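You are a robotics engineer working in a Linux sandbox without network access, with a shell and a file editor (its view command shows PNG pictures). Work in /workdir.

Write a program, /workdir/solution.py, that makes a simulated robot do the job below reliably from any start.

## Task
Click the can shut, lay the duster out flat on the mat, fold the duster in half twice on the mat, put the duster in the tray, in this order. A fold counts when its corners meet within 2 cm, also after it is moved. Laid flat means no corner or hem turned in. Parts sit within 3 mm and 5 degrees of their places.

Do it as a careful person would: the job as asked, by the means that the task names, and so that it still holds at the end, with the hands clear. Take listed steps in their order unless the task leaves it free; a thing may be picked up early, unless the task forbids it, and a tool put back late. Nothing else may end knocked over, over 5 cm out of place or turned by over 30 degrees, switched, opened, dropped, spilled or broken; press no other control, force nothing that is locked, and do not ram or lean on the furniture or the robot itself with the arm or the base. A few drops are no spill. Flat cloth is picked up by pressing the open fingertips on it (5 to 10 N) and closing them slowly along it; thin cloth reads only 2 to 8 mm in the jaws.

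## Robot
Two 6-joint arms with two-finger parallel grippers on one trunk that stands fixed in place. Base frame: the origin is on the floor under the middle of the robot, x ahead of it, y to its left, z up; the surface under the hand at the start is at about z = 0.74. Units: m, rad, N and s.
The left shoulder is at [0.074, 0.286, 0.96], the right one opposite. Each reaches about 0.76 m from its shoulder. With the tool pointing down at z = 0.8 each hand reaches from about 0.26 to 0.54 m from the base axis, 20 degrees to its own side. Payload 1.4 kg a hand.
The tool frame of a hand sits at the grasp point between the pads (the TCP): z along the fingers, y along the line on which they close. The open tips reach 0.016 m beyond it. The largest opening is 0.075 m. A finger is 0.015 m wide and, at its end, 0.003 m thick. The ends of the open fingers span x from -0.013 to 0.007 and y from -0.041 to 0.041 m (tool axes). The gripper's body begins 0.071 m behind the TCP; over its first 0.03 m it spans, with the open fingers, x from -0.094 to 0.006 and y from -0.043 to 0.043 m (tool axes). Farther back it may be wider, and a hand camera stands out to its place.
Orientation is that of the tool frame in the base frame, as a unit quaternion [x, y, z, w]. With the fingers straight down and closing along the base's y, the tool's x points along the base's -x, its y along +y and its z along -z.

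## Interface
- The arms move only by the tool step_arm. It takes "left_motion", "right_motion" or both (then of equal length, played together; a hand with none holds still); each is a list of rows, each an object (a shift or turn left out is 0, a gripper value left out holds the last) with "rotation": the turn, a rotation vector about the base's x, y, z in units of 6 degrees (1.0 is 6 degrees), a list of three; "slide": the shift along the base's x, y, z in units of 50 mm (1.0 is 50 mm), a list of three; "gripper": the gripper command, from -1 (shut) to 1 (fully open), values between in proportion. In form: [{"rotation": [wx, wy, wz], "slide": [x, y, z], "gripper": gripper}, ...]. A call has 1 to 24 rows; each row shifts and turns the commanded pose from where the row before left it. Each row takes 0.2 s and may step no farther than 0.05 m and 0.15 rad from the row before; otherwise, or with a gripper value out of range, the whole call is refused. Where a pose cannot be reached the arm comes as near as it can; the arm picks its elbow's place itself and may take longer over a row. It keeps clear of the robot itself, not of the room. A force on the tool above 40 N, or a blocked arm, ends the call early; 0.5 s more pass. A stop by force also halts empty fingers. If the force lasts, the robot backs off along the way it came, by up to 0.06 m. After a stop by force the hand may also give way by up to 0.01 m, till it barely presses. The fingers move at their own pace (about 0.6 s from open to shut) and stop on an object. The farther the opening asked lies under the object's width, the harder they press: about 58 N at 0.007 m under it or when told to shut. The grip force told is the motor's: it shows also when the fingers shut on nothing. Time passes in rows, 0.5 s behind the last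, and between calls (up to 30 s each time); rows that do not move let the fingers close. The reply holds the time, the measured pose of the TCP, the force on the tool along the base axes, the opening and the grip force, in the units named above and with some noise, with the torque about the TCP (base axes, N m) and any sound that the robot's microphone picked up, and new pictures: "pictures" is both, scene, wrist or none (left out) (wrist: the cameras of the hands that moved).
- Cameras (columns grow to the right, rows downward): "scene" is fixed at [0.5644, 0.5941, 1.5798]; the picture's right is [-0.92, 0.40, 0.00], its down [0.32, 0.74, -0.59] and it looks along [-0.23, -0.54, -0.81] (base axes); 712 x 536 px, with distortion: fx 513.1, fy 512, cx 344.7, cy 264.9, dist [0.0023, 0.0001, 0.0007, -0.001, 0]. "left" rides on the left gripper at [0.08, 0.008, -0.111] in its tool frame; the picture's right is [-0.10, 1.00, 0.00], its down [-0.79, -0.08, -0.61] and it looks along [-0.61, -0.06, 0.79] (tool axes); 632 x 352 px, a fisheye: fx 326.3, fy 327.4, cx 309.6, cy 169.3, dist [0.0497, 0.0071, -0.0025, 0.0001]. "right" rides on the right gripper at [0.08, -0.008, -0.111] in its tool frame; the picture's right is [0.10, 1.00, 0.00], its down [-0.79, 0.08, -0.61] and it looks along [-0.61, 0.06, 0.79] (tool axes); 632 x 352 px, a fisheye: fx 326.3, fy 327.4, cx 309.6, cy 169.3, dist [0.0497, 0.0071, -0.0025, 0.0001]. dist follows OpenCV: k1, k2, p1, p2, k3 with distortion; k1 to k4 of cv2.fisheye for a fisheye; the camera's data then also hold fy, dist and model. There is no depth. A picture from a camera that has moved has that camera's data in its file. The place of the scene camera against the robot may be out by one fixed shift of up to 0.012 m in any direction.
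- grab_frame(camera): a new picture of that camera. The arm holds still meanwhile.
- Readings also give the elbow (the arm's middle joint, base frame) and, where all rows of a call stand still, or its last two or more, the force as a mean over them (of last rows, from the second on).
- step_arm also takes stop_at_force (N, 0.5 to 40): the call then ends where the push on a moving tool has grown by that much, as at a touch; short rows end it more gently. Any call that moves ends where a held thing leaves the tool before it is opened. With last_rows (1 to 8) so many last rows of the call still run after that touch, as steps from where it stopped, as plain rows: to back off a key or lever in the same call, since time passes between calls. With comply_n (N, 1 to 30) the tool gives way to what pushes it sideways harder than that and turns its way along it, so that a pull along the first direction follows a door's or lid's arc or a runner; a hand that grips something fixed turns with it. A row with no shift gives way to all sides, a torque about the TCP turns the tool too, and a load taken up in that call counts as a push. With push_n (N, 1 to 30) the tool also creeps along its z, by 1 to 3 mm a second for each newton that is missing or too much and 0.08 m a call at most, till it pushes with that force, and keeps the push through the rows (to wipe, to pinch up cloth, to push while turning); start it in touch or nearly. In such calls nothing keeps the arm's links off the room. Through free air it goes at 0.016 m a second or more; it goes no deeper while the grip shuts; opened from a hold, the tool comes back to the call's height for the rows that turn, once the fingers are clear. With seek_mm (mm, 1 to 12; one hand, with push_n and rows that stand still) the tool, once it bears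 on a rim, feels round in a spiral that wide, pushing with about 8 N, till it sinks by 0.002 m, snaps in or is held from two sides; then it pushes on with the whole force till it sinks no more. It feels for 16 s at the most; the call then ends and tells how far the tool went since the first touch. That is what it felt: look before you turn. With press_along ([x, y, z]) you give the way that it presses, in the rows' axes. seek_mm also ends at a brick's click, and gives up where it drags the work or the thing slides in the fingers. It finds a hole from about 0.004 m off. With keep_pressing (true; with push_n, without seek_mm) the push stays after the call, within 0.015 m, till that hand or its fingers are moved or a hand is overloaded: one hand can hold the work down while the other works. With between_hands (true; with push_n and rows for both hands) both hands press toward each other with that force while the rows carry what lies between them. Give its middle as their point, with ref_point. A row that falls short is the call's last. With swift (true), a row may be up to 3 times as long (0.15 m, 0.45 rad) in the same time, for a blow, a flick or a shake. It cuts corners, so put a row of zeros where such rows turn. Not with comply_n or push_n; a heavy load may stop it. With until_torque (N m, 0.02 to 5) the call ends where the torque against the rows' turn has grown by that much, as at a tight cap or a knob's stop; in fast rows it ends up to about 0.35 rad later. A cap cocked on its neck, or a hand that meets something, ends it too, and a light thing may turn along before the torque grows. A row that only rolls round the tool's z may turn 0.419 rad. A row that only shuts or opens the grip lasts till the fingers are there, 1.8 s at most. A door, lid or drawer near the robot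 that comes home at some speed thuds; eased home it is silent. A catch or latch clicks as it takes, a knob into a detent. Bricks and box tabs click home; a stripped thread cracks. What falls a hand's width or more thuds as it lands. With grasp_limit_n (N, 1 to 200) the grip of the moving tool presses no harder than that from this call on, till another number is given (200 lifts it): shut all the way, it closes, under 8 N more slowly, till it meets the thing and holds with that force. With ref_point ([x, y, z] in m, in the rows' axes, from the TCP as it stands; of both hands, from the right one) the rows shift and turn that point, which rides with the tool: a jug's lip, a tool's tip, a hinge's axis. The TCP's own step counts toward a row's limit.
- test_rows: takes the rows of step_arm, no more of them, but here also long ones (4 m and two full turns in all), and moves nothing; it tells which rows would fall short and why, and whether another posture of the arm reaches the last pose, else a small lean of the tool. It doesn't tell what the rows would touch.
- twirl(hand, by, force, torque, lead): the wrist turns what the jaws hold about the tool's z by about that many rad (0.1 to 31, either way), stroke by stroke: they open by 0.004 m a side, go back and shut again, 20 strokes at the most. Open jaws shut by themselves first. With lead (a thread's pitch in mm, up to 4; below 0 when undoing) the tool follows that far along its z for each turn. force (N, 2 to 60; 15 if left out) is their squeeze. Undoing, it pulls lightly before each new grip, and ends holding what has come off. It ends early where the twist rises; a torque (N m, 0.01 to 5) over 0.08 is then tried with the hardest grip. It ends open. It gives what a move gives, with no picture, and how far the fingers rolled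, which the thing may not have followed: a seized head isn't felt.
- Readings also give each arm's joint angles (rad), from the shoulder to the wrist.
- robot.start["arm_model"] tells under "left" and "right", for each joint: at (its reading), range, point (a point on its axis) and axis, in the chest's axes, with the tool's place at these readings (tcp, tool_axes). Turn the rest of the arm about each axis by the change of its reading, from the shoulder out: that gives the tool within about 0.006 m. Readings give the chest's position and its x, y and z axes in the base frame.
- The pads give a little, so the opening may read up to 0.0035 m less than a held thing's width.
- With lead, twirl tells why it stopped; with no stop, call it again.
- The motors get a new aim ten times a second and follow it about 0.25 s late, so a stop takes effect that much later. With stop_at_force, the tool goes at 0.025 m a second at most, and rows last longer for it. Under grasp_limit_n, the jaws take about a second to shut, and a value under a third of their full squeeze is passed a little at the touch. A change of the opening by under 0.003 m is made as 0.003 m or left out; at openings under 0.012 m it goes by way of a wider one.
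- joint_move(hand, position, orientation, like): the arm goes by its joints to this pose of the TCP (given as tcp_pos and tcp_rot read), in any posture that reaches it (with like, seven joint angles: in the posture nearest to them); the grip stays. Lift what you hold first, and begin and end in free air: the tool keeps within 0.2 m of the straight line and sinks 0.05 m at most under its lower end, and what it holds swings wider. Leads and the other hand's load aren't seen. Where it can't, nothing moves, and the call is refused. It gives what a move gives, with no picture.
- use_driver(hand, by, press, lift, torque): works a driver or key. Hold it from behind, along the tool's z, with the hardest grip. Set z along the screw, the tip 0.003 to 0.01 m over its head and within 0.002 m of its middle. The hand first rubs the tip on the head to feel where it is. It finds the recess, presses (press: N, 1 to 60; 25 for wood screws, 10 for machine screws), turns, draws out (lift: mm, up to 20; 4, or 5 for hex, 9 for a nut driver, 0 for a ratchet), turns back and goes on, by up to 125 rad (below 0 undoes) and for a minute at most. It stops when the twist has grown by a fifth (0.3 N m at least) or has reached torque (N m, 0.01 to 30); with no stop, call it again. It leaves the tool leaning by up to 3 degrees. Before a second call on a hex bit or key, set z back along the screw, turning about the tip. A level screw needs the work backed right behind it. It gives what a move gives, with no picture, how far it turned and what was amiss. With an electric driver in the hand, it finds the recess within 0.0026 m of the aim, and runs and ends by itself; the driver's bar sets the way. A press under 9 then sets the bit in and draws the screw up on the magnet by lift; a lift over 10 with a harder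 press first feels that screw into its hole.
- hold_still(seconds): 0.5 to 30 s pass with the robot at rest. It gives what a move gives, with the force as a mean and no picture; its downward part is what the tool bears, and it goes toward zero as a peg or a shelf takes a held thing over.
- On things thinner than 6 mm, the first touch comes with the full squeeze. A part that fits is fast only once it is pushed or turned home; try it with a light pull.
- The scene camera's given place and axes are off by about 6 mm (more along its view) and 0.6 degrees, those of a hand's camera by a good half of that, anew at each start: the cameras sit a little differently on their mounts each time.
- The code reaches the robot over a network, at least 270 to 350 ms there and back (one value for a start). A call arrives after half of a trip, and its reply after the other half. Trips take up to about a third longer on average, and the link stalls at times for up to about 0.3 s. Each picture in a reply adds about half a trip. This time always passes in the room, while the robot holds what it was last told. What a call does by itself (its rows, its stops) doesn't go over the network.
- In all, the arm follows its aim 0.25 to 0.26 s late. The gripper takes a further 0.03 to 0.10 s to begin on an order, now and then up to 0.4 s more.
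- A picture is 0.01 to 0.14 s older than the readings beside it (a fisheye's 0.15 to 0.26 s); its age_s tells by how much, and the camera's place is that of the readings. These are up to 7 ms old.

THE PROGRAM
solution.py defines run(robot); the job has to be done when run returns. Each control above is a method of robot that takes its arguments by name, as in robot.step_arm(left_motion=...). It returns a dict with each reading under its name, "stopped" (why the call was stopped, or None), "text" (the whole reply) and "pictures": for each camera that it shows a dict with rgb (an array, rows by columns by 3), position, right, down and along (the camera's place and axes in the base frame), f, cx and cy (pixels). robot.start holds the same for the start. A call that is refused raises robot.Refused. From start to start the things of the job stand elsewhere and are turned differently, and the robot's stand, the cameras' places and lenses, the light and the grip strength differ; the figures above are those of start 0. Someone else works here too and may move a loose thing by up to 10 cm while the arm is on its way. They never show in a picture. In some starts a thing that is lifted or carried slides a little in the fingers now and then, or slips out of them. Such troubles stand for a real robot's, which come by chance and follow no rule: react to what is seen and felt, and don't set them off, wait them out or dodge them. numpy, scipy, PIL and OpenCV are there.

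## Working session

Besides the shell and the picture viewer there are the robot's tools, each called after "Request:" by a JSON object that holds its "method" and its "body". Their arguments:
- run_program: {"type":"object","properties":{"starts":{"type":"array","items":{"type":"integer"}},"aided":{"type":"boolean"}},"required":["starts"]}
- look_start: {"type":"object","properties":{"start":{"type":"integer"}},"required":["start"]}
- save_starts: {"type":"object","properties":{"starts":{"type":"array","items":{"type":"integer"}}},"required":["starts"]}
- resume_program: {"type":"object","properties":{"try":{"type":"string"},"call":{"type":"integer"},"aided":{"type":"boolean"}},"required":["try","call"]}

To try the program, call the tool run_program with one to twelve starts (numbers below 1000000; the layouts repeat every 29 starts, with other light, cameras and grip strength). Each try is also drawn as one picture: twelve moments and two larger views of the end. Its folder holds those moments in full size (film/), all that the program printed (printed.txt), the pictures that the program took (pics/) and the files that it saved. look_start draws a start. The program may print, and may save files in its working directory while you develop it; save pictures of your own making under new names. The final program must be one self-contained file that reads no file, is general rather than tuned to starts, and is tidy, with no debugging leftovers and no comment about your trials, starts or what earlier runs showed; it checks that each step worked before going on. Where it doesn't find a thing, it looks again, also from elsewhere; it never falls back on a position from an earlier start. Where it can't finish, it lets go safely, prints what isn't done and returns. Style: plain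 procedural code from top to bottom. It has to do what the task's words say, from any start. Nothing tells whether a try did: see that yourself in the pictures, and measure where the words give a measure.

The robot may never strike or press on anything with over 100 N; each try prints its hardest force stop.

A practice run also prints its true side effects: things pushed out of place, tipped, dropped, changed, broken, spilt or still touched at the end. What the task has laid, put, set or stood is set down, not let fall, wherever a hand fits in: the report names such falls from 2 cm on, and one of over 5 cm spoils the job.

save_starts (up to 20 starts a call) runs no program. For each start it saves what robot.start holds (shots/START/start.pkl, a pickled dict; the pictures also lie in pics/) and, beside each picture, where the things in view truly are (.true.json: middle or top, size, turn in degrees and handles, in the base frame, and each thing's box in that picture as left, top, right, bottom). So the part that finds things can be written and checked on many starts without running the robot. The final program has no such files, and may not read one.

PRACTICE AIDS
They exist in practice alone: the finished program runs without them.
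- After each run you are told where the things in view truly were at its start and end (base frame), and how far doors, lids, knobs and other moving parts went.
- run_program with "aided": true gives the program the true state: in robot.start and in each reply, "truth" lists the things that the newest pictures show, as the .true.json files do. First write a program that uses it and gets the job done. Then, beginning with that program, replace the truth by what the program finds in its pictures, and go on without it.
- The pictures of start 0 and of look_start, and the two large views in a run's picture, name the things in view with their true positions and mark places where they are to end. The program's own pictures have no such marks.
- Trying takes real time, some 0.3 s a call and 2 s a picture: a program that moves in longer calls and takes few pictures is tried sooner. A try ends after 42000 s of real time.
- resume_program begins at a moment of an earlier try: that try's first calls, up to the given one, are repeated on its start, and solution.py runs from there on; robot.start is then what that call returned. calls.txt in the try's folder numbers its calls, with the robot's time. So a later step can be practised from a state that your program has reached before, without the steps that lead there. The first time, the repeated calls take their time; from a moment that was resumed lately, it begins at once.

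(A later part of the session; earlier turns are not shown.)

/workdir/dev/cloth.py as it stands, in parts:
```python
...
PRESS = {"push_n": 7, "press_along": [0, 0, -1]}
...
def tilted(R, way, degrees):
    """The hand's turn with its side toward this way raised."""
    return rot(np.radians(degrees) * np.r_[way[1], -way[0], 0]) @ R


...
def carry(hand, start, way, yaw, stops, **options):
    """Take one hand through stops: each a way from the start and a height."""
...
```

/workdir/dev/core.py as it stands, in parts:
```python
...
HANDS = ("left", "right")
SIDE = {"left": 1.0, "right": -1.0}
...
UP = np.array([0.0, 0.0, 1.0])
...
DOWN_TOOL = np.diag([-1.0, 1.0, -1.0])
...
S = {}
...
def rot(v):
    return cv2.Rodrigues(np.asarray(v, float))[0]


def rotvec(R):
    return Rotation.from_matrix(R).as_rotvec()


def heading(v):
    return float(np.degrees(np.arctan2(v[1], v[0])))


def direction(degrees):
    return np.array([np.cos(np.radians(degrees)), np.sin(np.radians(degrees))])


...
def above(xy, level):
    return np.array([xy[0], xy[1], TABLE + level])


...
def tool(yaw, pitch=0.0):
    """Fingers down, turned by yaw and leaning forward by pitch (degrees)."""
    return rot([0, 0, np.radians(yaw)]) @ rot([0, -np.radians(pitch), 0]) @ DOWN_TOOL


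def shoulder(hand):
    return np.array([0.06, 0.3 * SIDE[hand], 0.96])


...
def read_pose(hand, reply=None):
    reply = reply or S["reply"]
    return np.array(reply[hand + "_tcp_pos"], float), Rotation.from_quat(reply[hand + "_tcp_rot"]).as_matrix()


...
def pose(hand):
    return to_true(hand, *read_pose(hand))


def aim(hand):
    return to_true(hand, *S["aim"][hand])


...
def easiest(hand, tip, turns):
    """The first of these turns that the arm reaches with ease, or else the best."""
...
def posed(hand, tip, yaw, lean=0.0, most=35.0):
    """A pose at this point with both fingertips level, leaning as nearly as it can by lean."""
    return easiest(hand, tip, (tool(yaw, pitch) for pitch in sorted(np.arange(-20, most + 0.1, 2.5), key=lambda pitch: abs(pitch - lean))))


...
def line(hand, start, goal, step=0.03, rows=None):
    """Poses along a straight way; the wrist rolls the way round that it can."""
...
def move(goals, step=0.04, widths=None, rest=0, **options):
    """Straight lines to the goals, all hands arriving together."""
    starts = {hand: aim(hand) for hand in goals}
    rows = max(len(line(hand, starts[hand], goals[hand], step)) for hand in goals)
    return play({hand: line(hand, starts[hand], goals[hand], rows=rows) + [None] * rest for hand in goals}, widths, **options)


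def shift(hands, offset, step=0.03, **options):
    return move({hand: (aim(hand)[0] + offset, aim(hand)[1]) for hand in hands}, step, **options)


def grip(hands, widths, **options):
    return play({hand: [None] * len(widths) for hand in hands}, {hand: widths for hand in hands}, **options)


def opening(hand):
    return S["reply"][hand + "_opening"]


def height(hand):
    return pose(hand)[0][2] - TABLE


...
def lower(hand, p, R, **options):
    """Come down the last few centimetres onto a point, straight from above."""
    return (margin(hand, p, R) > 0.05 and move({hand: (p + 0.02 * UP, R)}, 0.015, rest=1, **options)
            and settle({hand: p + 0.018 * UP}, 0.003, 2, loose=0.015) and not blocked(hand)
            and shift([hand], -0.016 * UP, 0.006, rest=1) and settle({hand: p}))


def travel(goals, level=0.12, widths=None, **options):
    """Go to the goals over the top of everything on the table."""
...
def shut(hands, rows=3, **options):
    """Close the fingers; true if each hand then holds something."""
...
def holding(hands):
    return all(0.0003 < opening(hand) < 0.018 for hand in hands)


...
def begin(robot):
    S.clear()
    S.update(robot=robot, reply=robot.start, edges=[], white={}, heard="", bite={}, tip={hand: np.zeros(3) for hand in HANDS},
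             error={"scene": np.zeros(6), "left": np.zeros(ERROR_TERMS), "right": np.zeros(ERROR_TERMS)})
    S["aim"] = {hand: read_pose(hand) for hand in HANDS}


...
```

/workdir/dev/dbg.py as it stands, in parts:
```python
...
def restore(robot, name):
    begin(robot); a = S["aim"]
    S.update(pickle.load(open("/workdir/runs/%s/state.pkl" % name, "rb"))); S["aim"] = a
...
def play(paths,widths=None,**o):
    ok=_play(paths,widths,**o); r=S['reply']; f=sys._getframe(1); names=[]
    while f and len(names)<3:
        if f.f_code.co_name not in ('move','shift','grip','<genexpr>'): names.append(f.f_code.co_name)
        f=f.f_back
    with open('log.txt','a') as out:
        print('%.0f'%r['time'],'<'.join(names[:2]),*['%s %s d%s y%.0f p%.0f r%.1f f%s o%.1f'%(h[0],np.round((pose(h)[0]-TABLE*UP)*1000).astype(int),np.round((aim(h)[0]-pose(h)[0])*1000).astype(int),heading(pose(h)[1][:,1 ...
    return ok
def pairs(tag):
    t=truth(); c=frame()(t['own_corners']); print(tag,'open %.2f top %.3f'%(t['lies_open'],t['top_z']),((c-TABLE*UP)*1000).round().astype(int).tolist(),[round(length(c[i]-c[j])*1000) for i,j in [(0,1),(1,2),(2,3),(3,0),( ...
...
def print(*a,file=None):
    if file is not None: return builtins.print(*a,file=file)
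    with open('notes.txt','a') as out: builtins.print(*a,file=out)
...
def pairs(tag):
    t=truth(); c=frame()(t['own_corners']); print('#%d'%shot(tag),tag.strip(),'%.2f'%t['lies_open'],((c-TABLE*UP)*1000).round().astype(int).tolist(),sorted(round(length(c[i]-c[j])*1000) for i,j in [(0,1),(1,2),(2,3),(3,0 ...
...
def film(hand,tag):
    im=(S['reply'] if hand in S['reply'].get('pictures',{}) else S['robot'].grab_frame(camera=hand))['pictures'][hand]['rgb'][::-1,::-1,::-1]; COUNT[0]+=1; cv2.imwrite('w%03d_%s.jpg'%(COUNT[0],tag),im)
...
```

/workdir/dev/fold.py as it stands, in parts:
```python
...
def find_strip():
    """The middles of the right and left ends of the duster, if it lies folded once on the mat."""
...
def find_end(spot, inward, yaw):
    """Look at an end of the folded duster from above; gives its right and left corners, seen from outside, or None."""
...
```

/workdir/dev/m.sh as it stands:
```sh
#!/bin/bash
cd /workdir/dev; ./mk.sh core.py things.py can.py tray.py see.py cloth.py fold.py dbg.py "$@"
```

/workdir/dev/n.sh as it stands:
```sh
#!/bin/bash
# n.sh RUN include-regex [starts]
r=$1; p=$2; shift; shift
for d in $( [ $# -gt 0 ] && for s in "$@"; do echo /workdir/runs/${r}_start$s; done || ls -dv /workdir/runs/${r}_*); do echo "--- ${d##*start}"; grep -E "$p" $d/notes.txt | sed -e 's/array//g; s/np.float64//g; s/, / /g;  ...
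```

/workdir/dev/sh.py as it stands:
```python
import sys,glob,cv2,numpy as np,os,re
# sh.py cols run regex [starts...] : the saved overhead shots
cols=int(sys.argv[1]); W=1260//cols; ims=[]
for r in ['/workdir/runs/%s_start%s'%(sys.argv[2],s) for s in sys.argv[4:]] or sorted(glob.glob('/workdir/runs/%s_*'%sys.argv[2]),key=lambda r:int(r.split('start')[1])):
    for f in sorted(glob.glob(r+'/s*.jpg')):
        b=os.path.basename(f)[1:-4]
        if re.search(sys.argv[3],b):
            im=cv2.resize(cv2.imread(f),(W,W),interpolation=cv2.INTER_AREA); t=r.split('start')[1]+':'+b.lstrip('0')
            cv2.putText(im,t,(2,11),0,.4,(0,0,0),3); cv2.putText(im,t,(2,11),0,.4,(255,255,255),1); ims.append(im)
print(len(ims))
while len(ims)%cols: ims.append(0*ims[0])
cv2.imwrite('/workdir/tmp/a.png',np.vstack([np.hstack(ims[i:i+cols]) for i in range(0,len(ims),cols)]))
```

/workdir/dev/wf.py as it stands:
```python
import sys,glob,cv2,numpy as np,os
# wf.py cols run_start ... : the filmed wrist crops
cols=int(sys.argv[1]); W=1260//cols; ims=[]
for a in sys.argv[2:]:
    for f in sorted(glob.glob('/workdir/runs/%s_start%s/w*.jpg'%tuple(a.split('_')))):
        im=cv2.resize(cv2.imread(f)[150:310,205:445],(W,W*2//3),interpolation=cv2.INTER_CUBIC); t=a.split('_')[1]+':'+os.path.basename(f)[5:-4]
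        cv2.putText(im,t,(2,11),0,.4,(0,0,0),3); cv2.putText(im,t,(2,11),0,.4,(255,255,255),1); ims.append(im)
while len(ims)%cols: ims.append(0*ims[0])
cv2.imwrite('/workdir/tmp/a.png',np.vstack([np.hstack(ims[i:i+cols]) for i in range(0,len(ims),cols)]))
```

Request:
{"method": "resume_program", "body": {"try": "074_start8", "call": 151, "aided": true}}

```text
start 8: the program ran to its end; ended at 496 s after 103 calls; force stops 0; side effects: none; picture: runs/075_start8/film.png
truly, at the start (base frame, m): wax can middle [0.249, -0.092, 0.759], turned 94.0 degrees; wax can lid middle [0.342, -0.175, 0.746], turned -155.0 degrees; duster middle [0.476, -0.07, 0.758], its own corners [[0.427, -0.064, 0.741], [0.396, -0.138, 0.756], [0.512, -0.035, 0.741], [0.474, 0.038, 0.743]], 24% lying open; mat top [0.41, 0.155, 0.74], turned -90.0 degrees; tray top [0.421, 0.405, 0.744], turned -70.0 degrees; crayon middle [0.321, -0.311, 0.748], turned -20.0 degrees; tray middle [0.421, 0.405, 0.755], turned -70.0 degrees
truly, at the end (base frame, m): wax can middle [0.25, -0.093, 0.759], turned 94.0 degrees; wax can lid middle [0.25, -0.093, 0.777], turned -144.0 degrees; duster middle [0.396, 0.172, 0.743], its own corners [[0.357, 0.319, 0.747], [0.3, 0.048, 0.743], [0.295, 0.044, 0.741], [0.351, 0.326, 0.741]], 51% lying open; mat top [0.41, 0.155, 0.74], turned -90.0 degrees; tray top [0.423, 0.472, 0.744], turned -90.0 degrees; crayon middle [0.321, -0.311, 0.748], turned -20.0 degrees; blue shorts middle [0.425, -0.575, 0.766], its own corners (two of the hem, then the upper outer ends) [[0.453, -0.498, 0.741], [0.461, -0.675, 0.741], [0.42, -0.564, 0.761], [0.45, -0.555, 0.768]], the middle of its top edge [0.465, -0.504, 0.765], 21% lying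 open; tray middle [0.423, 0.472, 0.755], turned -90.0 degrees
```

```bash
cd /workdir/runs; d=$(ls -d 075_*); echo $d; cat $d/notes.txt
```

```text
075_start8
strip? 0.485 [0.297 0.146 0.302 0.144] [(90, 6), (81, 7), (89, 2), (92, 2)]
#1 truly 0.51 [[298, 30, 1], [303, 35, 3], [349, 315, 7], [342, 322, 1]] [7, 12]
 end [array([0.444, 0.009]), array([0.299, 0.031])]
mat
-5 r-5.07 z2.44 f[-6, 3, 5] r-5.07 z2.04 f[-7, 4, 8] r-4.96 z1.16 f[-8, 4, 12] [0.37, 0.06, 0.06]
-2.5 r-2.24 z1.40 f[-2, 0, 4] r-2.24 z0.59 f[-3, 1, 7] r-2.12 z-0.63 f[-5, 3, 12] [0.34, 0.13, 0.07]
0 r0.17 z-0.03 f[-5, 2, 5] r0.17 z-0.63 f[-4, 3, 7] r0.52 z-1.65 f[-6, 3, 12] [0.29, 0.1, 0.04]
2.5 r2.78 z1.02 f[-1, 0, 5] r2.78 z0.52 f[0, 1, 6] r2.66 z-0.58 f[-3, 3, 12] [-0.24, 0.19, -0.03]
5 r5.34 z2.59 f[-5, 4, 4] r5.34 z1.89 f[-2, 2, 6] r5.14 z0.97 f[-5, 4, 12] [-0.21, 0.2, -0.04]
edge
-4 r-5.12 z3.72 f[0, -1, 3] r-5.12 z2.72 f[-2, 2, 6] r-5.25 z1.76 f[-2, 2, 13] [0.51, 0.04, 0.01]
-2 r-2.60 z1.69 f[-1, 0, 5] r-2.60 z1.20 f[-1, 2, 9] r-2.60 z0.41 f[-2, 3, 14] [0.47, 0.07, 0.04]
0 r-0.18 z0.47 f[-3, 2, 6] r-0.18 z0.08 f[-3, 2, 8] r0.05 z-0.98 f[-4, 3, 14] [0.38, -0.04, 0.03]
2 r2.13 z-0.50 f[-4, 2, 5] r2.13 z-1.20 f[-4, 1, 8] r2.23 z-2.13 f[-5, 2, 15] [0.11, -0.04, 0.07]
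4 r3.49 z0.09 f[-1, 1, 5] r3.49 z-0.30 f[-1, 2, 7] r3.00 z-1.46 f[-2, 4, 13] [-0.29, 0.14, 0.01]
6 r4.96 z0.96 f[0, 0, 5] r4.84 z0.55 f[0, 1, 7] r4.84 z-0.45 f[-1, 4, 12] [-0.32, 0.18, 0.06]
8 r7.80 z2.59 f[-2, 3, 4] r7.80 z2.00 f[-2, 2, 7] r7.66 z1.34 f[-3, 4, 13] [-0.26, 0.16, 0.01]
#2 after 0.51 [[286, 43, 1], [291, 47, 3], [349, 317, 7], [343, 324, 1]] [7, 11]
```

```bash
cd /workdir/dev; cat >> dbg.py <<'E'
def pop_queue():
    L=open('/workdir/dev/queue.txt').read().strip().split('\n'); open('/workdir/dev/queue.txt','w').write('\n'.join(L[1:]+L[:1])); return eval(L[0])
E
cat > e38.py <<'E'
V={}; LIMIT=9999
def scoop(hand, spot, inward, yaw, width, thick, extra=0.5, force=12, steps=5):
    way = direction(inward); P=dict(PRESS,push_n=force)
    inner = spot + (width - 0.006) * way
    start = inner - width / 2 * way
    level = easiest(hand, above(start, 0), (tool(yaw, lean) for lean in range(0, 40, 3)))[1]
    turn = lambda w: tilted(level, way, np.degrees(thick / max(w + 0.003, 0.02)) + extra)
    travel({hand: (above(start - 0.008 * way, 0.05), turn(width))}, 0.06, {hand: width})
    if not lower(hand, above(start, 0.011), turn(width)): print('nolower')
    def say():
        print('  w%.0f r%.1f lag %.1f z%.1f f%s m%.2f'%(opening(hand)*1000,np.degrees(pose(hand)[1][2,1]),((inner-pose(hand)[0][:2])@way-opening(hand)/2)*1000,height(hand)*1000,np.round(S['reply'][hand+'_wrist_force']).astype(int).tolist(),S['reply'][hand+'_moment'][0]))
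    p, Q = aim(hand)
    play({hand: [(p, turn(width) @ pose(hand)[1].T @ Q)] + [None] * 6}, {hand: width}, **P); say()
    last=width
    for k,w in enumerate(np.linspace(width, 0, steps+1)[1:]):
        p, Q = aim(hand)
        behind = (inner - pose(hand)[0][:2]) @ way - w / 2
        axis=np.r_[way[1],-way[0],0]
        play({hand: line(hand,(p,Q),(p+np.r_[behind*way,0], rot(axis*(axis@rotvec(turn(w) @ pose(hand)[1].T))) @ Q),rows=2)}, {hand: [(last+w)/2,w]}, **P); say(); last=w
        if k in (0,2): film(hand,'w%.0f'%(w*1000))
    shut([hand], 1); film(hand,'o%.1f'%(opening(hand)*1000))
    return holding([hand])
def run(robot):
    restore(robot,'074_start8')
    right,left=find_strip(); face=heading(left-right)
    for (spot,inw),v in zip(((right,face),(left,face+180)),pop_queue()):
        e=find_end(spot,inw,face-90); inward=heading(e[1]-e[0])-90; a,b=sorted(e,key=lambda p:p[0]); print(v)
        scoop('left',a+0.42*(b-a),inward,face-90,*v)
        start=pose('left')[0][:2]; way=direction(inward)
        carry('left',start,way,face-90,[(0.03,0.03),(0.07,0.055)],pictures='wrist'); film('left','lift'); pairs('lifted')
        carry('left',start,way,face-90,[(0.03,0.03),(0.0,0.012)]); grip(['left'],[0.02,0.03,0.03]); shift(['left'],np.r_[-0.03*way,0.005],0.01); shift(['left'],0.06*UP); pairs('back')
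E
./m.sh e38.py; cat > queue.txt <<'E'
[(0.056,0.0019,0.5,12),(0.056,0.0019,0.5,12)]
[(0.056,0.0019,-0.7,12),(0.056,0.0019,1.7,12)]
E
```

```text
dups ['play', 'scoop', 'report', 'pairs']
```

Request:
{"method": "resume_program", "body": {"try": "074_start8", "call": 151, "aided": true}}

```text
start 8: the program ran to its end; ended at 404 s after 48 calls; force stops 0; side effects: none; picture: runs/076_start8/film.png
truly, at the start (base frame, m): wax can middle [0.249, -0.092, 0.759], turned 94.0 degrees; wax can lid middle [0.342, -0.175, 0.746], turned -155.0 degrees; duster middle [0.476, -0.07, 0.758], its own corners [[0.427, -0.064, 0.741], [0.396, -0.138, 0.756], [0.512, -0.035, 0.741], [0.474, 0.038, 0.743]], 24% lying open; mat top [0.41, 0.155, 0.74], turned -90.0 degrees; tray top [0.421, 0.405, 0.744], turned -70.0 degrees; crayon middle [0.321, -0.311, 0.748], turned -20.0 degrees; tray middle [0.421, 0.405, 0.755], turned -70.0 degrees
truly, at the end (base frame, m): wax can middle [0.25, -0.093, 0.759], turned 94.0 degrees; wax can lid middle [0.25, -0.093, 0.777], turned -144.0 degrees; duster middle [0.403, 0.166, 0.745], its own corners [[0.362, 0.309, 0.746], [0.32, 0.037, 0.743], [0.318, 0.033, 0.741], [0.366, 0.316, 0.741]], 46% lying open; mat top [0.41, 0.155, 0.74], turned -90.0 degrees; tray top [0.423, 0.472, 0.744], turned -90.0 degrees; tray middle [0.423, 0.472, 0.755], turned -90.0 degrees; crayon middle [0.321, -0.311, 0.748], turned -20.0 degrees; blue shorts middle [0.425, -0.575, 0.766], its own corners (two of the hem, then the upper outer ends) [[0.453, -0.498, 0.741], [0.461, -0.675, 0.741], [0.42, -0.564, 0.761], [0.45, -0.555, 0.768]], the middle of its top edge [0.465, -0.504, 0.765], 21% lying open
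```

Request:
{"method": "resume_program", "body": {"try": "074_start8", "call": 151, "aided": true}}

```text
start 8: the program ran to its end; ended at 408 s after 51 calls; force stops 0; side effects: none; picture: runs/077_start8/film.png
truly, at the start (base frame, m): wax can middle [0.249, -0.092, 0.759], turned 94.0 degrees; wax can lid middle [0.342, -0.175, 0.746], turned -155.0 degrees; duster middle [0.476, -0.07, 0.758], its own corners [[0.427, -0.064, 0.741], [0.396, -0.138, 0.756], [0.512, -0.035, 0.741], [0.474, 0.038, 0.743]], 24% lying open; mat top [0.41, 0.155, 0.74], turned -90.0 degrees; tray top [0.421, 0.405, 0.744], turned -70.0 degrees; crayon middle [0.321, -0.311, 0.748], turned -20.0 degrees; tray middle [0.421, 0.405, 0.755], turned -70.0 degrees
truly, at the end (base frame, m): wax can middle [0.25, -0.093, 0.759], turned 94.0 degrees; wax can lid middle [0.25, -0.093, 0.777], turned -144.0 degrees; duster middle [0.402, 0.152, 0.745], its own corners [[0.363, 0.302, 0.749], [0.316, 0.02, 0.743], [0.317, 0.014, 0.741], [0.356, 0.304, 0.741]], 48% lying open; mat top [0.41, 0.155, 0.74], turned -90.0 degrees; tray top [0.423, 0.472, 0.744], turned -90.0 degrees; tray middle [0.423, 0.472, 0.755], turned -90.0 degrees; crayon middle [0.321, -0.311, 0.748], turned -20.0 degrees; blue shorts middle [0.425, -0.575, 0.766], its own corners (two of the hem, then the upper outer ends) [[0.453, -0.498, 0.741], [0.461, -0.675, 0.741], [0.42, -0.564, 0.761], [0.45, -0.555, 0.768]], the middle of its top edge [0.465, -0.504, 0.765], 21% lying open
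```

```bash
cd /workdir/dev; for r in 076 077; do grep -v -E 'strip|end|truly' ../runs/${r}_start8/notes.txt; done; python3 wf.py 4 076_8 077_8
```

```text
(0.056, 0.0019, 0.5, 12)
  w56 r2.3 lag -1.1 z-1.5 f[-3, 2, 10] m0.12
  w45 r2.8 lag 2.2 z-1.6 f[-3, 1, 11] m0.16
  w32 r3.2 lag 4.4 z-1.6 f[-1, -1, 12] m0.19
  w23 r3.5 lag 4.5 z-1.7 f[0, -4, 13] m0.18
  w13 r3.9 lag 6.9 z-1.7 f[-2, -2, 14] m0.07
  w11 r4.3 lag 5.7 z-1.7 f[0, -6, 14] m0.06
#6 lifted 0.41 [[354, 81, 41], [344, 91, 48], [349, 335, 7], [342, 342, 1]] [12, 16]
#7 back 0.49 [[311, 28, 1], [317, 29, 3], [347, 314, 8], [340, 321, 1]] [6, 12]
(0.056, 0.0019, 0.5, 12)
  w55 r-2.5 lag -1.0 z-0.4 f[-4, 0, 11] m0.25
  w43 r-1.7 lag 7.8 z0.7 f[0, 1, 4] m-0.06
  w33 r-2.5 lag 6.2 z0.2 f[-1, 1, 3] m0.02
  w21 r-3.4 lag 7.8 z-0.4 f[0, 3, 7] m0.03
  w12 r-4.4 lag 5.4 z-0.9 f[0, 4, 11] m0.05
  w8 r-6.0 lag -2.7 z-1.0 f[-1, 4, 10] m0.03
#12 lifted 0.34 [[309, 32, 1], [311, 35, 3], [365, 237, 45], [372, 238, 30]] [4, 17]
#13 back 0.46 [[309, 32, 1], [311, 36, 3], [354, 307, 6], [358, 314, 1]] [5, 9]
(0.056, 0.0019, -0.7, 12)
  w56 r1.0 lag -0.3 z-0.9 f[-4, 3, 9] m0.23
  w44 r1.8 lag 1.8 z-1.5 f[-3, 0, 11] m0.22
  w32 r1.9 lag 3.5 z-1.5 f[1, -3, 13] m0.32
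  w22 r2.6 lag 3.7 z-1.5 f[-1, -1, 13] m0.15
  w14 r3.2 lag 5.3 z-1.6 f[0, -3, 13] m0.07
  w12 r3.1 lag 4.5 z-1.6 f[0, -6, 14] m0.11
#6 lifted 0.40 [[356, 88, 11], [337, 101, 38], [348, 331, 7], [342, 338, 1]] [11, 35]
#7 back 0.50 [[313, 28, 1], [312, 33, 3], [350, 314, 7], [343, 321, 1]] [5, 12]
(0.056, 0.0019, 1.7, 12)
  w56 r-3.4 lag -0.8 z0.1 f[-4, 0, 11] m0.25
  w45 r-2.3 lag 8.2 z-0.7 f[-3, 3, 12] m0.19
  w32 r-2.6 lag 12.8 z-1.1 f[-3, 4, 12] m0.02
  w22 r-4.7 lag 5.7 z-1.1 f[-3, 5, 14] m0.21
  w11 r-7.2 lag -0.3 z-1.2 f[-2, 7, 14] m0.14
  w7 r-9.2 lag -10.0 z-1.1 f[-1, 7, 14] m-0.01
#12 lifted 0.36 [[309, 11, 1], [309, 16, 3], [346, 216, 53], [356, 231, 34]] [5, 26]
#13 back 0.48 [[308, 13, 1], [307, 19, 3], [355, 301, 9], [348, 303, 1]] [6, 11]
```

View /workdir/tmp/a.png

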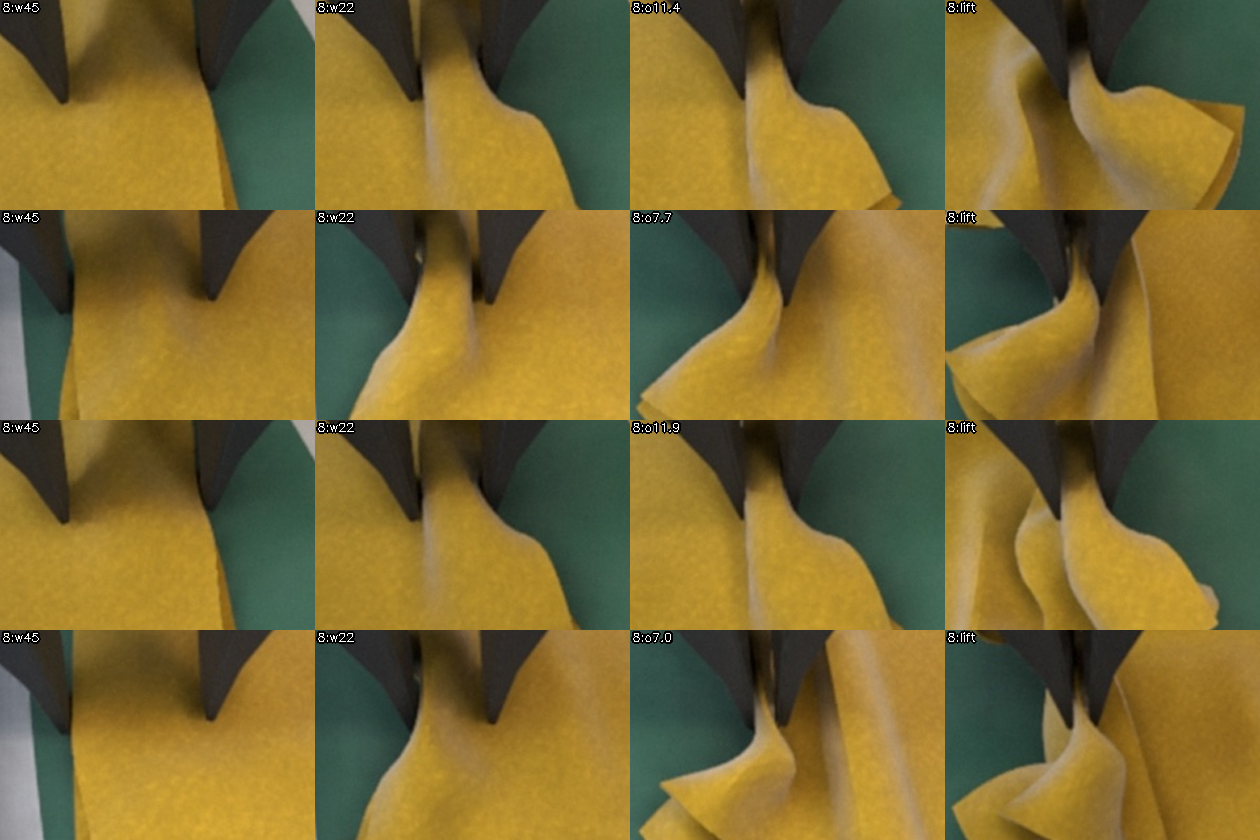

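```bash
cd /workdir/dev; grep -n -A3 'turn_duster' ../runs/074_start9/log.txt | cut -c1-330 | head -12; ./n.sh 074 'flat\?|side|tail|next|regrip|crept|hang|wedge' 5 9 17; python3 sh.py 8 074 . 5 9 17 11
```

```text
174:464 travel<turn_duster l [480 281  60] d[ -2   1 -15] y-58 p1 r-0.3 f[0 1 1] o0.0 r [299  45  44] d[-3  3  1] y-27 p1 r1.1 f[0 0 1] o0.0  
175:466 turn_duster<lay_flat l [479 281 120] d[ 1  0 21] y-58 p0 r-1.5 f[ 0  0 -1] o0.0 r [296  43 104] d[ 0  6 21] y-27 p1 r-0.2 f[ 1  0 -2] o0.0  
176-470 travel<park l [223 414 220] d[-3 -4 10] y18 p1 r-0.2 f[2 0 1] o74.5 r [ 219 -413  218] d[ 1  3 12] y-20 p1 r-0.3 f[-2  1 -2] o75.0  
177-476 travel<hover r [256  19  80] d[  0  -3 -10] y53 p2 r0.6 f[0 1 1] o40.0  
178-478 lower<pinch r [266  20  38] d[  2  -3 -10] y53 p2 r0.4 f[-1  0  2] o40.0  
--- 5
flat? 0.233 [0.104 0.185 0.104 0.146] [0.173 0.209] [180 20 180 20 69 9 58 0] 0.120| crept 0 0.0073|#2 hang 0.32 [15 23 6 13 12 26] z [0 0 0 1]|flat? 0.337 [0.159 0.255 0.085 0.171] [0.251 0.221] [180 20 91 6 77 4 180 20] 0.135| crept 4 0.0016|#4 hang 0.15 [14 6 16 4 15 14] z [22 32 36 20]| tail [0.453 0.145] 180 0 0 0.191|#5 hang 0.12 [13 5 16 4 16 12] z [20 31 35 19]| regrip [0.43 0.218] 180 0 0|flat? 0.296 [0.145 0.117 0.116 0.188] [0.187 0.207] [115 2 96 1 180 20 180 20] -0.003|flat? 0.285 [0.063 0.204 0.118 0.186] [0.217 0.201] [107 6 88 2 180 20 180 20] -0.006|flat? 0.285 [0.072 0.187 0.118 0.186] [0.213 0.201] [180 20 88 2 180 20 180 20] -0.006|flat? 0.284 [0.064 0.196 0.118 0.186] [0.217 0.2 ] [131 0 94 1 180 20 180 20] -0.006|flat? 0.284 [0.065 0.195 0.117 0.186] [0.217 0.201] [128 0 92 1 180 20 180 20] -0.006|
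--- 9
143 seek r p[0.281 -0.078 0.777] aim[0.281 -0.078 0.777] f[1.0 0.2 3.6] o0.0570 hand: it sank and bears again or is held from two sides; the com|171 seek r p[0.281 -0.08 0.775] aim[0.281 -0.08 0.775] f[-0.6 -0.8 1.1] o0.0571 hand: it sank and bears again or is held from two sides; the com|flat? 0.183 [0.076 0.188 0. 0.171] [0.187 0.169] [99 4 76 3 76 3 180 20] 0.170| crept 4 0.0019|#2 hang 0.10 [20 14 14 22 33 3] z [44 24 12 23]| tail [0.442 0.167] 84 0.06 0.08 0.224|#3 hang 0.08 [21 13 11 22 33 3] z [43 23 10 21]| regrip [0.327 0.118] 117 0.025 0.06|#4 hang 0.09 [14 20 22 12 33 2] z [10 23 43 21]| tail [0.44 0.246] 180 0 0 0.301| next [0.401 0.174] 60 0.12 0.0 0.196|#5 wedge 0.40 [23 20 22 20 34 4] z [0 0 6 0]|flat? 0.840 [0.256 0.262 0.291 0.281] [0.385 0.385] [126 0 93 1 88 3 74 1] -0.014|flat? 0.858 [0.285 0.236 0.289 0.286] [0.386 0.385] [31 0 96 1 89 3 84 4] -0.012| side L 85|
--- 17
58 seek r p[0.312 -0.276 0.774] aim[0.312 -0.276 0.774] f[-0.5 0.7 1.5] o0.0572 hand: it sank and bears again or is held from two sides; the com|flat? 0.218 [0.104 0.166 0.157 0.136] [0.199 0.171] [87 2 105 7 76 7 92 9] 0.207| crept 3 0.0018|#2 hang 0.18 [23 21 14 13 2 34] z [20 42 21 9]| tail [0.437 0.219] 92 0.12 0.06 0.297| next [0.332 0.078] 90 0.2 0.25 0.248|#3 wedge 0.68 [25 24 13 28 19 35] z [0 6 0 3]|flat? 0.870 [0.261 0.256 0.297 0.286] [0.379 0.393] [91 1 92 1 89 3 93 0] -0.010|flat? 0.911 [0.278 0.256 0.296 0.292] [0.394 0.398] [90 3 91 2 89 3 95 1] -0.007| side N -2|flat? 0.894 [0.269 0.266 0.298 0.285] [0.38 0.409] [100 3 92 1 90 3 84 3] -0.017|flat? 0.934 [0.278 0.287 0.298 0.285] [0.396 0.412] [96 1 91 2 90 3 85 1] -0.018|
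32
```

View /workdir/tmp/a.png

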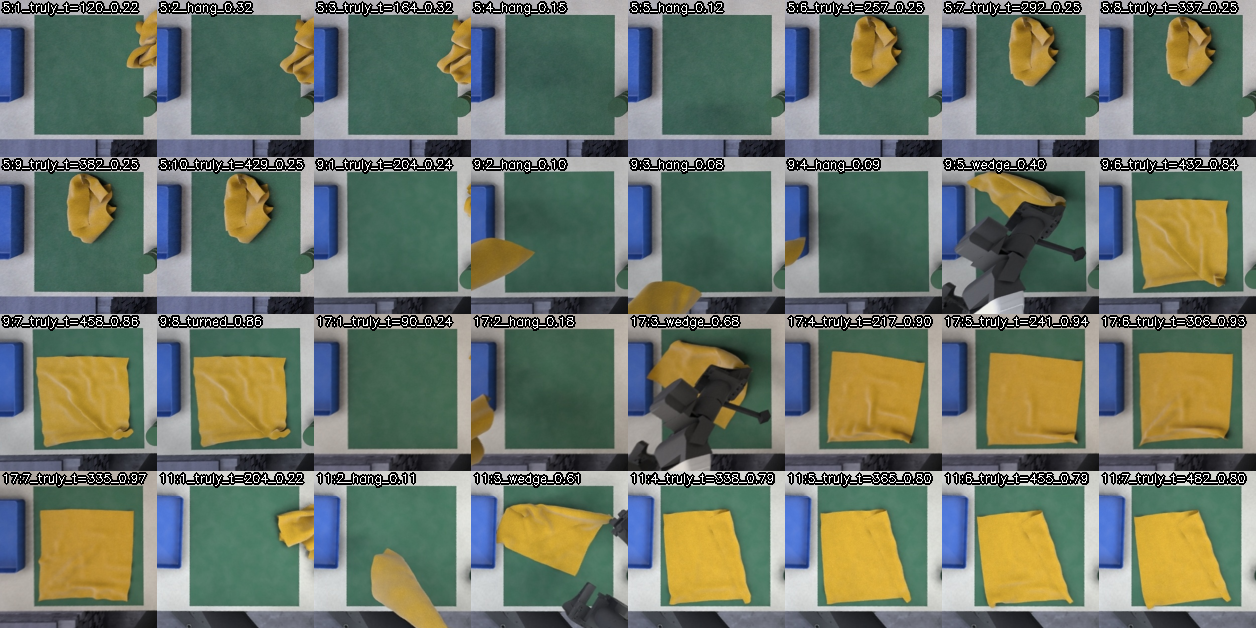

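```bash
cd /workdir/dev; awk '$1>=120 && $1<=150 || $1>=236 && $1<=292' ../runs/074_start5/log.txt | cut -c1-210; awk '$1>=25 && $1<=180' ../runs/074_start9/log.txt | grep -v settle | cut -c1-130 | head -60
```

```text
120 travel<park l [224 412 233] d[-4 -2 -3] y20 p1 r-0.4 f[1 1 0] o74.8 r [ 222 -411  236] d[-2  1 -6] y-20 p-0 r-0.4 f[2 0 2] o74.8  
125 travel<hover r [469 -67 182] d[-3  2 -7] y30 p16 r0.0 f[-4 -4 -1] o74.8  
127 travel<hover r [428 -94 113] d[ 3 -3  5] y27 p18 r0.1 f[3 2 0] o74.8  
130 travel<hover r [478 -54  71] d[ -2  -2 -15] y26 p21 r0.4 f[1 0 1] o74.8  
132 lower<take_tip r [478 -42  24] d[-2  0  0] y26 p21 r0.4 f[0 1 2] o74.8  
133 settle<lower r [476 -43  21] d[-3  0  0] y26 p21 r0.5 f[1 0 1] o74.8  
135 lower<take_tip r [477 -42   7] d[-4 -1 -1] y26 p21 r0.5 f[0 0 2] o74.8  
136 settle<lower r [476 -43   4] d[-4  0 -2] y26 p21 r0.5 f[0 0 1] o74.8  
143 shut<take_tip r [475 -44   2] d[-4  0  0] y26 p21 r0.5 f[1 0 2] o7.3  
145 trail<take_hem r [470 -46 175] d[0 0 0] y26 p19 r0.2 f[ 0 -1 -1] o0.0 STOP stopped in row 7 (right hand): the held thing left the tool; the commanded pose is now the measured one 
148 trail<take_hem r [448 102 413] d[-2  8  7] y68 p66 r0.6 f[-2 -2 -2] o0.0  
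150 trail<take_hem r [432 193 433] d[0 0 0] y71 p70 r-0.7 f[-2 -3 -2] o0.0   right hand out of reach, approached as far as the arm can: row 4 (row 4: the arm is stretched; short by 0.018 m and 0.0 rad)
236 trail<regrip r [304 159 385] d[-4 -3  5] y49 p53 r-1.0 f[-1 -5 -4] o1.6  
238 trail<regrip r [381 154 311] d[-1  2 -1] y48 p48 r-0.1 f[-3 -3 -1] o1.6  
241 trail<regrip r [550 155 124] d[0 0 6] y47 p51 r0.2 f[-5 -5 -1] o1.6  
243 trail<regrip r [595 153  26] d[ 5  3 14] y48 p60 r0.7 f[-6 -4  1] o1.6  
244 set_down<find_duster r [600 158  28] d[ 0 -2  1] y48 p62 r0.4 f[-5 -3  2] o1.6  
246 release<set_down r [600 158  29] d[ 0 -3 -1] y48 p62 r0.4 f[0 0 0] o15.7  
248 release<set_down r [566 118  33] d[-1 -3 23] y48 p60 r0.7 f[ 4  3 -1] o15.7  
253 travel<park l [229 417 232] d[-9 -7 -2] y19 p1 r-0.2 f[2 0 1] o74.8 r [ 222 -408  221] d[-2 -2  9] y-21 p-0 r-1.6 f[-2  1 -2] o75.1  
257 travel<park l [229 417 232] d[-9 -7 -2] y19 p1 r-0.2 f[1 1 1] o74.8 r [ 222 -408  221] d[-2 -2  9] y-21 p-0 r-1.6 f[-2  1 -2] o75.1  
263 travel<hover r [438  81 140] d[-5  5 -2] y44 p30 r-1.0 f[-3 -3 -1] o75.1  
265 travel<hover r [468  16  79] d[-6  3 13] y49 p33 r-0.3 f[4 2 0] o75.1  
268 travel<hover r [510  84  72] d[  0  -8 -23] y51 p36 r-0.6 f[1 0 1] o75.1  
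270 lower<take_tip r [519  87  14] d[ 7  4 10] y51 p34 r-0.3 f[-5 -4  0] o75.1  
272 settle<lower r [534  99  28] d[ 0 -4  4] y51 p37 r-0.8 f[-4 -4  1] o75.1  
273 settle<lower r [519  86   3] d[ 7  2 23] y51 p34 r-0.1 f[4 2 1] o75.1  
276 travel<hover r [360 107  74] d[ 3 -4 22] y24 p32 r-0.2 f[ 2  3 -2] o75.1  
279 travel<hover r [422 143  71] d[ -5   6 -20] y22 p33 r-0.2 f[0 0 1] o75.1  
281 lower<take_tip r [433 151  17] d[6 4 7] y23 p32 r-1.0 f[-4 -4  0] o75.1  
282 settle<lower r [446 162  28] d[-1 -3  1] y23 p34 r0.2 f[-5 -6  1] o75.1  
284 settle<lower r [435 146   3] d[ 4  5 20] y23 p31 r-1.4 f[4 6 1] o74.8  
286 travel<take_one r [550 192 106] d[0 0 0] y43 p50 r-0.2 f[-4 -3  1] o40.0   right hand out of reach, approached as far as the arm can: row 9 (row 9: the arm is stretched; short by 0.004 m and 0.07 rad)
292 travel<park l [228 415 232] d[-8 -5 -2] y20 p1 r-0.2 f[1 1 1] o74.8 r [ 209 -417  197] d[11  7 33] y-20 p-4 r0.7 f[-1  2 -1] o74.8  
26 travel<take_lid r [ 299 -192  126] d[ 5  2 -4] y25 p-1 r0.2 f[-3 -1  0] o75.0  
29 travel<take_lid r [ 309 -187   48] d[-3 -1 -6] y24 p1 r0.3 f[ 1 -1  1] o75.0  
31 lower<take_lid r [ 307 -188   28] d[-4 -2 -6] y24 p1 r0.3 f[ 0 -1  2] o75.0  
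34 lower<take_lid r [ 303 -190    4] d[-5 -2 -6] y24 p1 r0.2 f[ 1 -1  0] o75.0  
36 take_lid<close_can r [ 303 -190    3] d[-5 -2 -6] y24 p1 r0.2 f[0 0 1] o57.6  
39 travel<seat_lid r [ 332 -140   87] d[0 0 0] y38 p1 r0.3 f[0 0 0] o22.1 STOP stopped in row 6 (right hand): the held thing left 
42 travel<put_lid_down r [ 304 -187   28] d[-1 -2 -5] y25 p1 r0.3 f[0 0 1] o0.0  
45 put_lid_down<close_can r [ 306 -186   13] d[0 0 0] y25 p1 r0.3 f[-1  0  4] o0.0 STOP stopped in row 6 (right hand): the force o
46 put_lid_down<close_can r [ 306 -186   13] d[0 0 0] y25 p1 r0.3 f[-1  0  1] o74.5  
50 travel<park l [219 406 230] d[1 4 0] y19 p0 r-0.6 f[0 0 0] o75.0 r [ 219 -410  226] d[1 0 4] y-21 p-0 r-0.3 f[-1  0 -2] o74.5  
56 travel<take_lid r [ 289 -204  123] d[ 4  6 -1] y24 p-1 r0.3 f[-3 -2  0] o74.5  
59 travel<take_lid r [ 299 -199   47] d[-6  1 -5] y24 p1 r0.3 f[-1  0  2] o74.5  
61 lower<take_lid r [ 294 -200   27] d[-4  0 -5] y23 p1 r0.3 f[1 0 2] o74.5  
64 lower<take_lid r [ 290 -199    4] d[-4  0 -5] y23 p1 r0.2 f[ 0 -1  2] o74.5  
67 take_lid<close_can r [ 290 -199    2] d[-5 -1 -5] y23 p1 r0.2 f[ 0 -1  2] o57.0  
70 travel<seat_lid r [ 327 -145   87] d[0 0 0] y38 p1 r0.3 f[-1  0  1] o25.3 STOP stopped in row 6 (right hand): the held thing le
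73 travel<put_lid_down r [ 292 -197   28] d[-2 -2 -6] y24 p1 r0.2 f[0 0 1] o1.0  
76 put_lid_down<close_can r [ 295 -196   13] d[0 0 0] y24 p1 r0.2 f[1 0 4] o1.0 STOP stopped in row 6 (right hand): the force on t
77 put_lid_down<close_can r [ 295 -196   13] d[0 0 0] y24 p1 r0.2 f[0 0 1] o75.0  
81 travel<park l [220 406 230] d[0 4 0] y19 p0 r-0.7 f[0 0 0] o75.0 r [ 222 -409  228] d[-2 -1  2] y-20 p0 r-0.2 f[-1  2 -1] o75.0
87 travel<take_lid r [ 272 -220  124] d[ 6  2 -2] y21 p-1 r0.3 f[-3 -1  0] o75.0  
90 travel<take_lid r [ 281 -217   48] d[-3 -1 -6] y35 p1 r0.0 f[0 0 1] o75.0  
92 lower<take_lid r [ 278 -219   28] d[-2 -1 -6] y35 p0 r0.1 f[0 0 1] o75.0  
95 lower<take_lid r [ 276 -219    5] d[-2 -2 -7] y35 p1 r0.2 f[0 0 2] o75.0  
98 take_lid<close_can r [ 276 -220    0] d[-2 -2 -6] y35 p1 r0.2 f[0 0 2] o57.6  
102 travel<seat_lid r [ 330 -142   86] d[0 0 0] y43 p1 r0.2 f[ 0 -1  0] o22.6 STOP stopped in row 6 (right hand): the held thing l
105 travel<put_lid_down r [ 279 -218   25] d[-3 -2 -5] y35 p1 r-0.1 f[0 1 0] o0.0  
107 put_lid_down<close_can r [ 280 -218   12] d[0 0 0] y35 p1 r-0.1 f[0 1 2] o0.0 STOP stopped in row 6 (right hand): the force on
109 put_lid_down<close_can r [ 280 -218   13] d[0 0 0] y35 p1 r-0.1 f[0 0 1] o75.0  
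113 travel<park l [220 406 230] d[0 4 0] y19 p0 r-0.7 f[ 0 -1  1] o75.0 r [ 220 -409  229] d[ 0 -1  1] y-20 p0 r-0.2 f[-2  2 -3] o
118 travel<take_lid r [ 281 -219  123] d[ 6  6 -1] y21 p-1 r0.2 f[-2 -1  0] o75.0  
122 travel<take_lid r [ 290 -212   46] d[-3 -1 -4] y21 p1 r0.2 f[0 0 1] o75.0  
123 lower<take_lid r [ 287 -214   27] d[-3 -1 -5] y21 p1 r0.2 f[ 1 -1  1] o75.0  
126 lower<take_lid r [ 286 -214    4] d[-5 -1 -5] y21 p1 r0.2 f[ 0 -1  2] o75.0  
130 take_lid<close_can r [ 283 -214    0] d[-4 -1 -4] y21 p1 r0.1 f[-1  0  3] o57.3  
133 travel<seat_lid r [ 347 -118   87] d[ 0  0 -2] y44 p1 r0.1 f[-3 -2  0] o57.3  
136 travel<seat_lid r [282 -74  64] d[-3 -5 -8] y46 p1 r0.2 f[0 0 1] o57.0  
143 seat_lid<close_can r [281 -78  37] d[0 0 0] y45 p1 r0.4 f[1 0 4] o57.0 STOP stopped in row 8 (right hand): it sank and bears a
145 travel<seat_lid r [ 345 -116   88] d[ 1 -1 -3] y45 p1 r-0.1 f[-4 -3  0] o57.0  
148 travel<seat_lid r [283 -76  64] d[-2 -3 -8] y46 p1 r-0.0 f[1 0 1] o57.0  
171 seat_lid<close_can r [281 -80  35] d[0 0 0] y45 p0 r1.6 f[-1 -1  1] o57.1 STOP stopped in row 8 (right hand): it sank and bear
173 close_can<run r [281 -79  35] d[0 0 0] y45 p0 r1.6 f[-1  0  0] o75.0  
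175 press_lid<close_can r [279 -79  75] d[ 4  2 10] y45 p-1 r1.7 f[ 0  0 -2] o75.0  
178 travel<park l [219 406 230] d[1 4 0] y19 p0 r-0.7 f[0 0 0] o75.0 r [ 220 -411  227] d[0 1 3] y-20 p0 r-0.1 f[-2  1 -2] o75.0  
```

```bash
cd /workdir/runs; grep -H 'held thing le' */log.txt | awk '{print $1,$2}' | sed 's/\/log.txt//; s/_start/_/' | awk '{split($1,a,/[_:]/); k=a[2]; s[k]=s[k]" "a[1]":"a[3]":"$2} END{for(k in s) print k, s[k]}' | sed 's/travel<//g' | sort -n | cut -c1-420; echo; ls -d 0[5-7]*_start* | sed 's/.*start//' | sort -n | uniq -c | awk '{printf "%s:%s ",$2,$1}'; echo; awk '$1>=25 && $1<=180' 074_start11/log.txt | grep -v -E 'settle|lower' | cut -c1-150
```

```text
0  070:161:sweep<take_neighbour 070:530:shut<pinch 072:303:shut<pinch 072:397:shut<pinch
1  069:198:trail<find_neighbour 074:323:shut<pinch 074:394:shut<pinch
3  068:251:shut<pinch 068:332:shut<pinch 074:192:shut<pinch 074:292:shut<pinch 074:563:shut<pinch 074:602:shut<pinch
5  068:307:trail<find_neighbour 068:624:shut<pinch 068:734:shut<pinch 070:737:shut<pinch 072:308:shut<pinch 074:145:trail<take_hem
8  068:252:shut<pinch 068:443:shut<pinch 068:686:shut<pinch 070:716:shut<pinch 070:737:shut<pinch 076:385:scoop<run
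9  074:39:seat_lid 074:70:seat_lid 074:102:seat_lid
11  070:337:shut<pinch 070:358:shut<pinch 070:413:shut<pinch 071:177:shut<pinch 074:404:shut<pinch
14  070:275:shut<pinch
16  070:367:shut<pinch
17  070:409:trail<take_hem 070:654:shut<pinch 070:859:shut<pinch 072:480:sweep<lay_out 072:526:trail<take_hem 074:257:shut<pinch
19  060:348:shut<pinch 060:390:shut<pinch 061:548:shut<pinch 064:409:shut<pinch
21  070:364:shut<pinch 072:187:shut<pinch 073:404:scoop_test<scoop_series 073:517:scoop_test<scoop_series 074:232:shut<pinch 074:523:shut<pinch
28  072:256:sweep<take_neighbour

0:4 1:4 2:1 3:4 4:1 5:14 7:2 8:8 9:4 10:1 11:5 12:2 13:1 14:3 16:4 17:4 19:8 21:5 28:3 
28 travel<take_lid r [ 484 -271  125] d[ 1  1 -3] y4 p1 r0.5 f[-5  0 -1] o74.9  
31 travel<take_lid r [ 487 -270   52] d[ -1  -1 -10] y4 p1 r0.9 f[0 0 1] o74.9  
40 take_lid<close_can r [ 481 -274    1] d[ -6   2 -12] y4 p1 r0.1 f[ 1 -1  3] o57.4  
42 travel<seat_lid r [ 420 -211   78] d[3 0 7] y25 p-1 r0.3 f[4 1 0] o57.4  
46 travel<seat_lid r [ 380 -146   64] d[-3 -3 -8] y26 p0 r0.1 f[1 0 0] o57.4  
67 seat_lid<close_can r [ 379 -150   38] d[ -5  -5 -10] y25 p0 r1.1 f[ 2  2 10] o57.4   the right tool went since the first touch: [-0.0004, -0.0009, 
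69 travel<seat_lid r [ 427 -217   81] d[-3  7  4] y25 p1 r0.4 f[-4 -1  0] o57.4  
73 travel<seat_lid r [ 383 -153   55] d[-6  4  1] y26 p1 r0.4 f[2 0 0] o57.4  
97 seat_lid<close_can r [ 381 -149   36] d[-6 11 -9] y25 p3 r1.5 f[ 2  5 11] o57.8   the right tool went since the first touch: [0.001, -0.0002, -0.00
98 close_can<run r [ 371 -162   25] d[ 4 23  1] y25 p1 r0.8 f[1 0 1] o74.5  
100 press_lid<close_can r [ 361 -176   68] d[14 26 17] y25 p-1 r0.9 f[ 0  0 -2] o74.5  
102 press_lid<close_can r [ 370 -175   64] d[10 24  1] y25 p0 r0.8 f[-2 -1  1] o19.8  
109 press_lid<close_can r [ 381 -151   48] d[  8  27 -38] y26 p0 r0.8 f[-3 -2 29] o19.8  
112 press_lid<close_can r [ 374 -155   56] d[15 32 34] y26 p-2 r0.9 f[ 0  0 -1] o19.8  
114 travel<press_lid r [ 374 -155   57] d[14 32 33] y26 p-2 r0.9 f[ 0  0 -2] o19.8  
115 press_lid<close_can r [ 399 -144   83] d[ -9  -3 -18] y26 p1 r0.5 f[-2 -1  0] o19.8  
122 press_lid<close_can r [ 391 -145   44] d[-12  -6 -37] y25 p1 r0.6 f[-4 -2 30] o19.8  
124 press_lid<close_can r [ 380 -151   54] d[-1  0 36] y25 p-2 r0.7 f[ 0  0 -2] o19.8  
126 travel<press_lid r [ 379 -151   55] d[ 0  0 35] y25 p-2 r0.7 f[ 0  0 -2] o19.8  
129 travel<take_lid r [ 389 -147  158] d[-5 -2 -4] y25 p-1 r0.6 f[ 1  1 -1] o74.9  
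132 travel<take_lid r [ 390 -144   95] d[ -8  -5 -20] y26 p1 r0.6 f[ 1 -1  1] o74.9  
139 take_lid<close_can r [ 380 -150   32] d[-2  1  1] y25 p1 r0.5 f[2 0 2] o57.4  
142 travel<seat_lid r [ 421 -212   83] d[0 0 2] y25 p1 r0.1 f[-3 -1  0] o57.4  
145 travel<seat_lid r [ 372 -154   54] d[-1  0  2] y26 p1 r0.1 f[-1  0  2] o57.4  
153 seat_lid<close_can r [ 369 -156   33] d[0 0 0] y26 p0 r-0.2 f[0 1 3] o57.4 STOP stopped in row 8 (right hand): it sank and bears again, or is held
154 close_can<run r [ 369 -156   33] d[0 0 0] y26 p0 r-0.2 f[0 1 1] o74.9  
156 press_lid<close_can r [ 370 -155   75] d[ 3  3 10] y26 p-1 r-0.2 f[ 0  0 -2] o74.9  
159 press_lid<close_can r [ 372 -154   66] d[-1  1 -1] y26 p-0 r-0.2 f[2 1 0] o20.5  
167 press_lid<close_can r [ 369 -154   41] d[ -5  -1 -37] y26 p1 r-0.2 f[-2 -1 30] o20.1  snap
169 press_lid<close_can r [ 360 -159   62] d[ 4  4 28] y26 p-1 r-0.2 f[ 0 -1 -2] o20.5  
171 travel<press_lid r [ 360 -159   63] d[ 5  4 27] y26 p-1 r-0.1 f[0 0 0] o20.5  
175 travel<park l [217 408 229] d[3 2 1] y19 p0 r-0.5 f[-1  0  0] o74.9 r [ 224 -407  236] d[-4 -3 -6] y-21 p-1 r0.1 f[ 0  0 -2] o74.9  
179 travel<slide_tray l [458 198  54] d[ 3  3 -6] y-17 p1 r-0.9 f[1 1 1] o44.8  
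```

```bash
cd /workdir/dev; cat > e39.py <<'E'
V={}; LIMIT=9999
def joints(hand,p,R):
    upper, fore = 0.264, 0.2523
    wrist = p - 0.044 * R[:, 0] - 0.1663 * R[:, 2]
    w = wrist - shoulder(hand); yaw=np.arctan2(w[1], w[0])
    M = rot([0, 0, yaw]).T @ R @ DOWN_TOOL
    pitch, side, roll = np.arctan2(M[0, 2], M[2, 2]), -np.arcsin(np.clip(M[1, 2], -1, 1)), np.arctan2(M[1, 0], M[1, 1])
    x, z = np.hypot(w[0], w[1]) - 0.02 + 0.074 * np.sin(pitch), w[2] + 0.074 * np.cos(pitch)
    bend = np.arccos(np.clip((x*x+z*z - upper ** 2 - fore ** 2) / (2 * upper * fore), -1, 1))
    lift = np.arctan2(x, z) - np.arctan2(fore * np.sin(bend), upper + fore * np.cos(bend))
    return np.array([yaw,lift,bend,pitch-lift-bend,side,roll])
def run(robot):
    begin(robot); D=[]
    move({h: posed(h,above((0.42,0.12*SIDE[h]),0.13),-20*SIDE[h],10) for h in HANDS},rest=2)
    def rec(tag): D.append((tag,{h:(joints(h,*S['aim'][h]),joints(h,*read_pose(h)),aim(h)[0],pose(h)[0]) for h in HANDS}))
    for ax in (2,0,1):
        for s in [-1,-1,-4,-4,-10,1,1,4,4,10,-2,2,-5,5,0]:
            shift(HANDS,np.eye(3)[ax]*s/1000,0.012,rest=1); rec('%s%+d'%('xyz'[ax],s))
    pickle.dump(D,open('d.pkl','wb'))
E
./m.sh e39.py
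```

```text
dups ['play', 'report', 'pairs']
```

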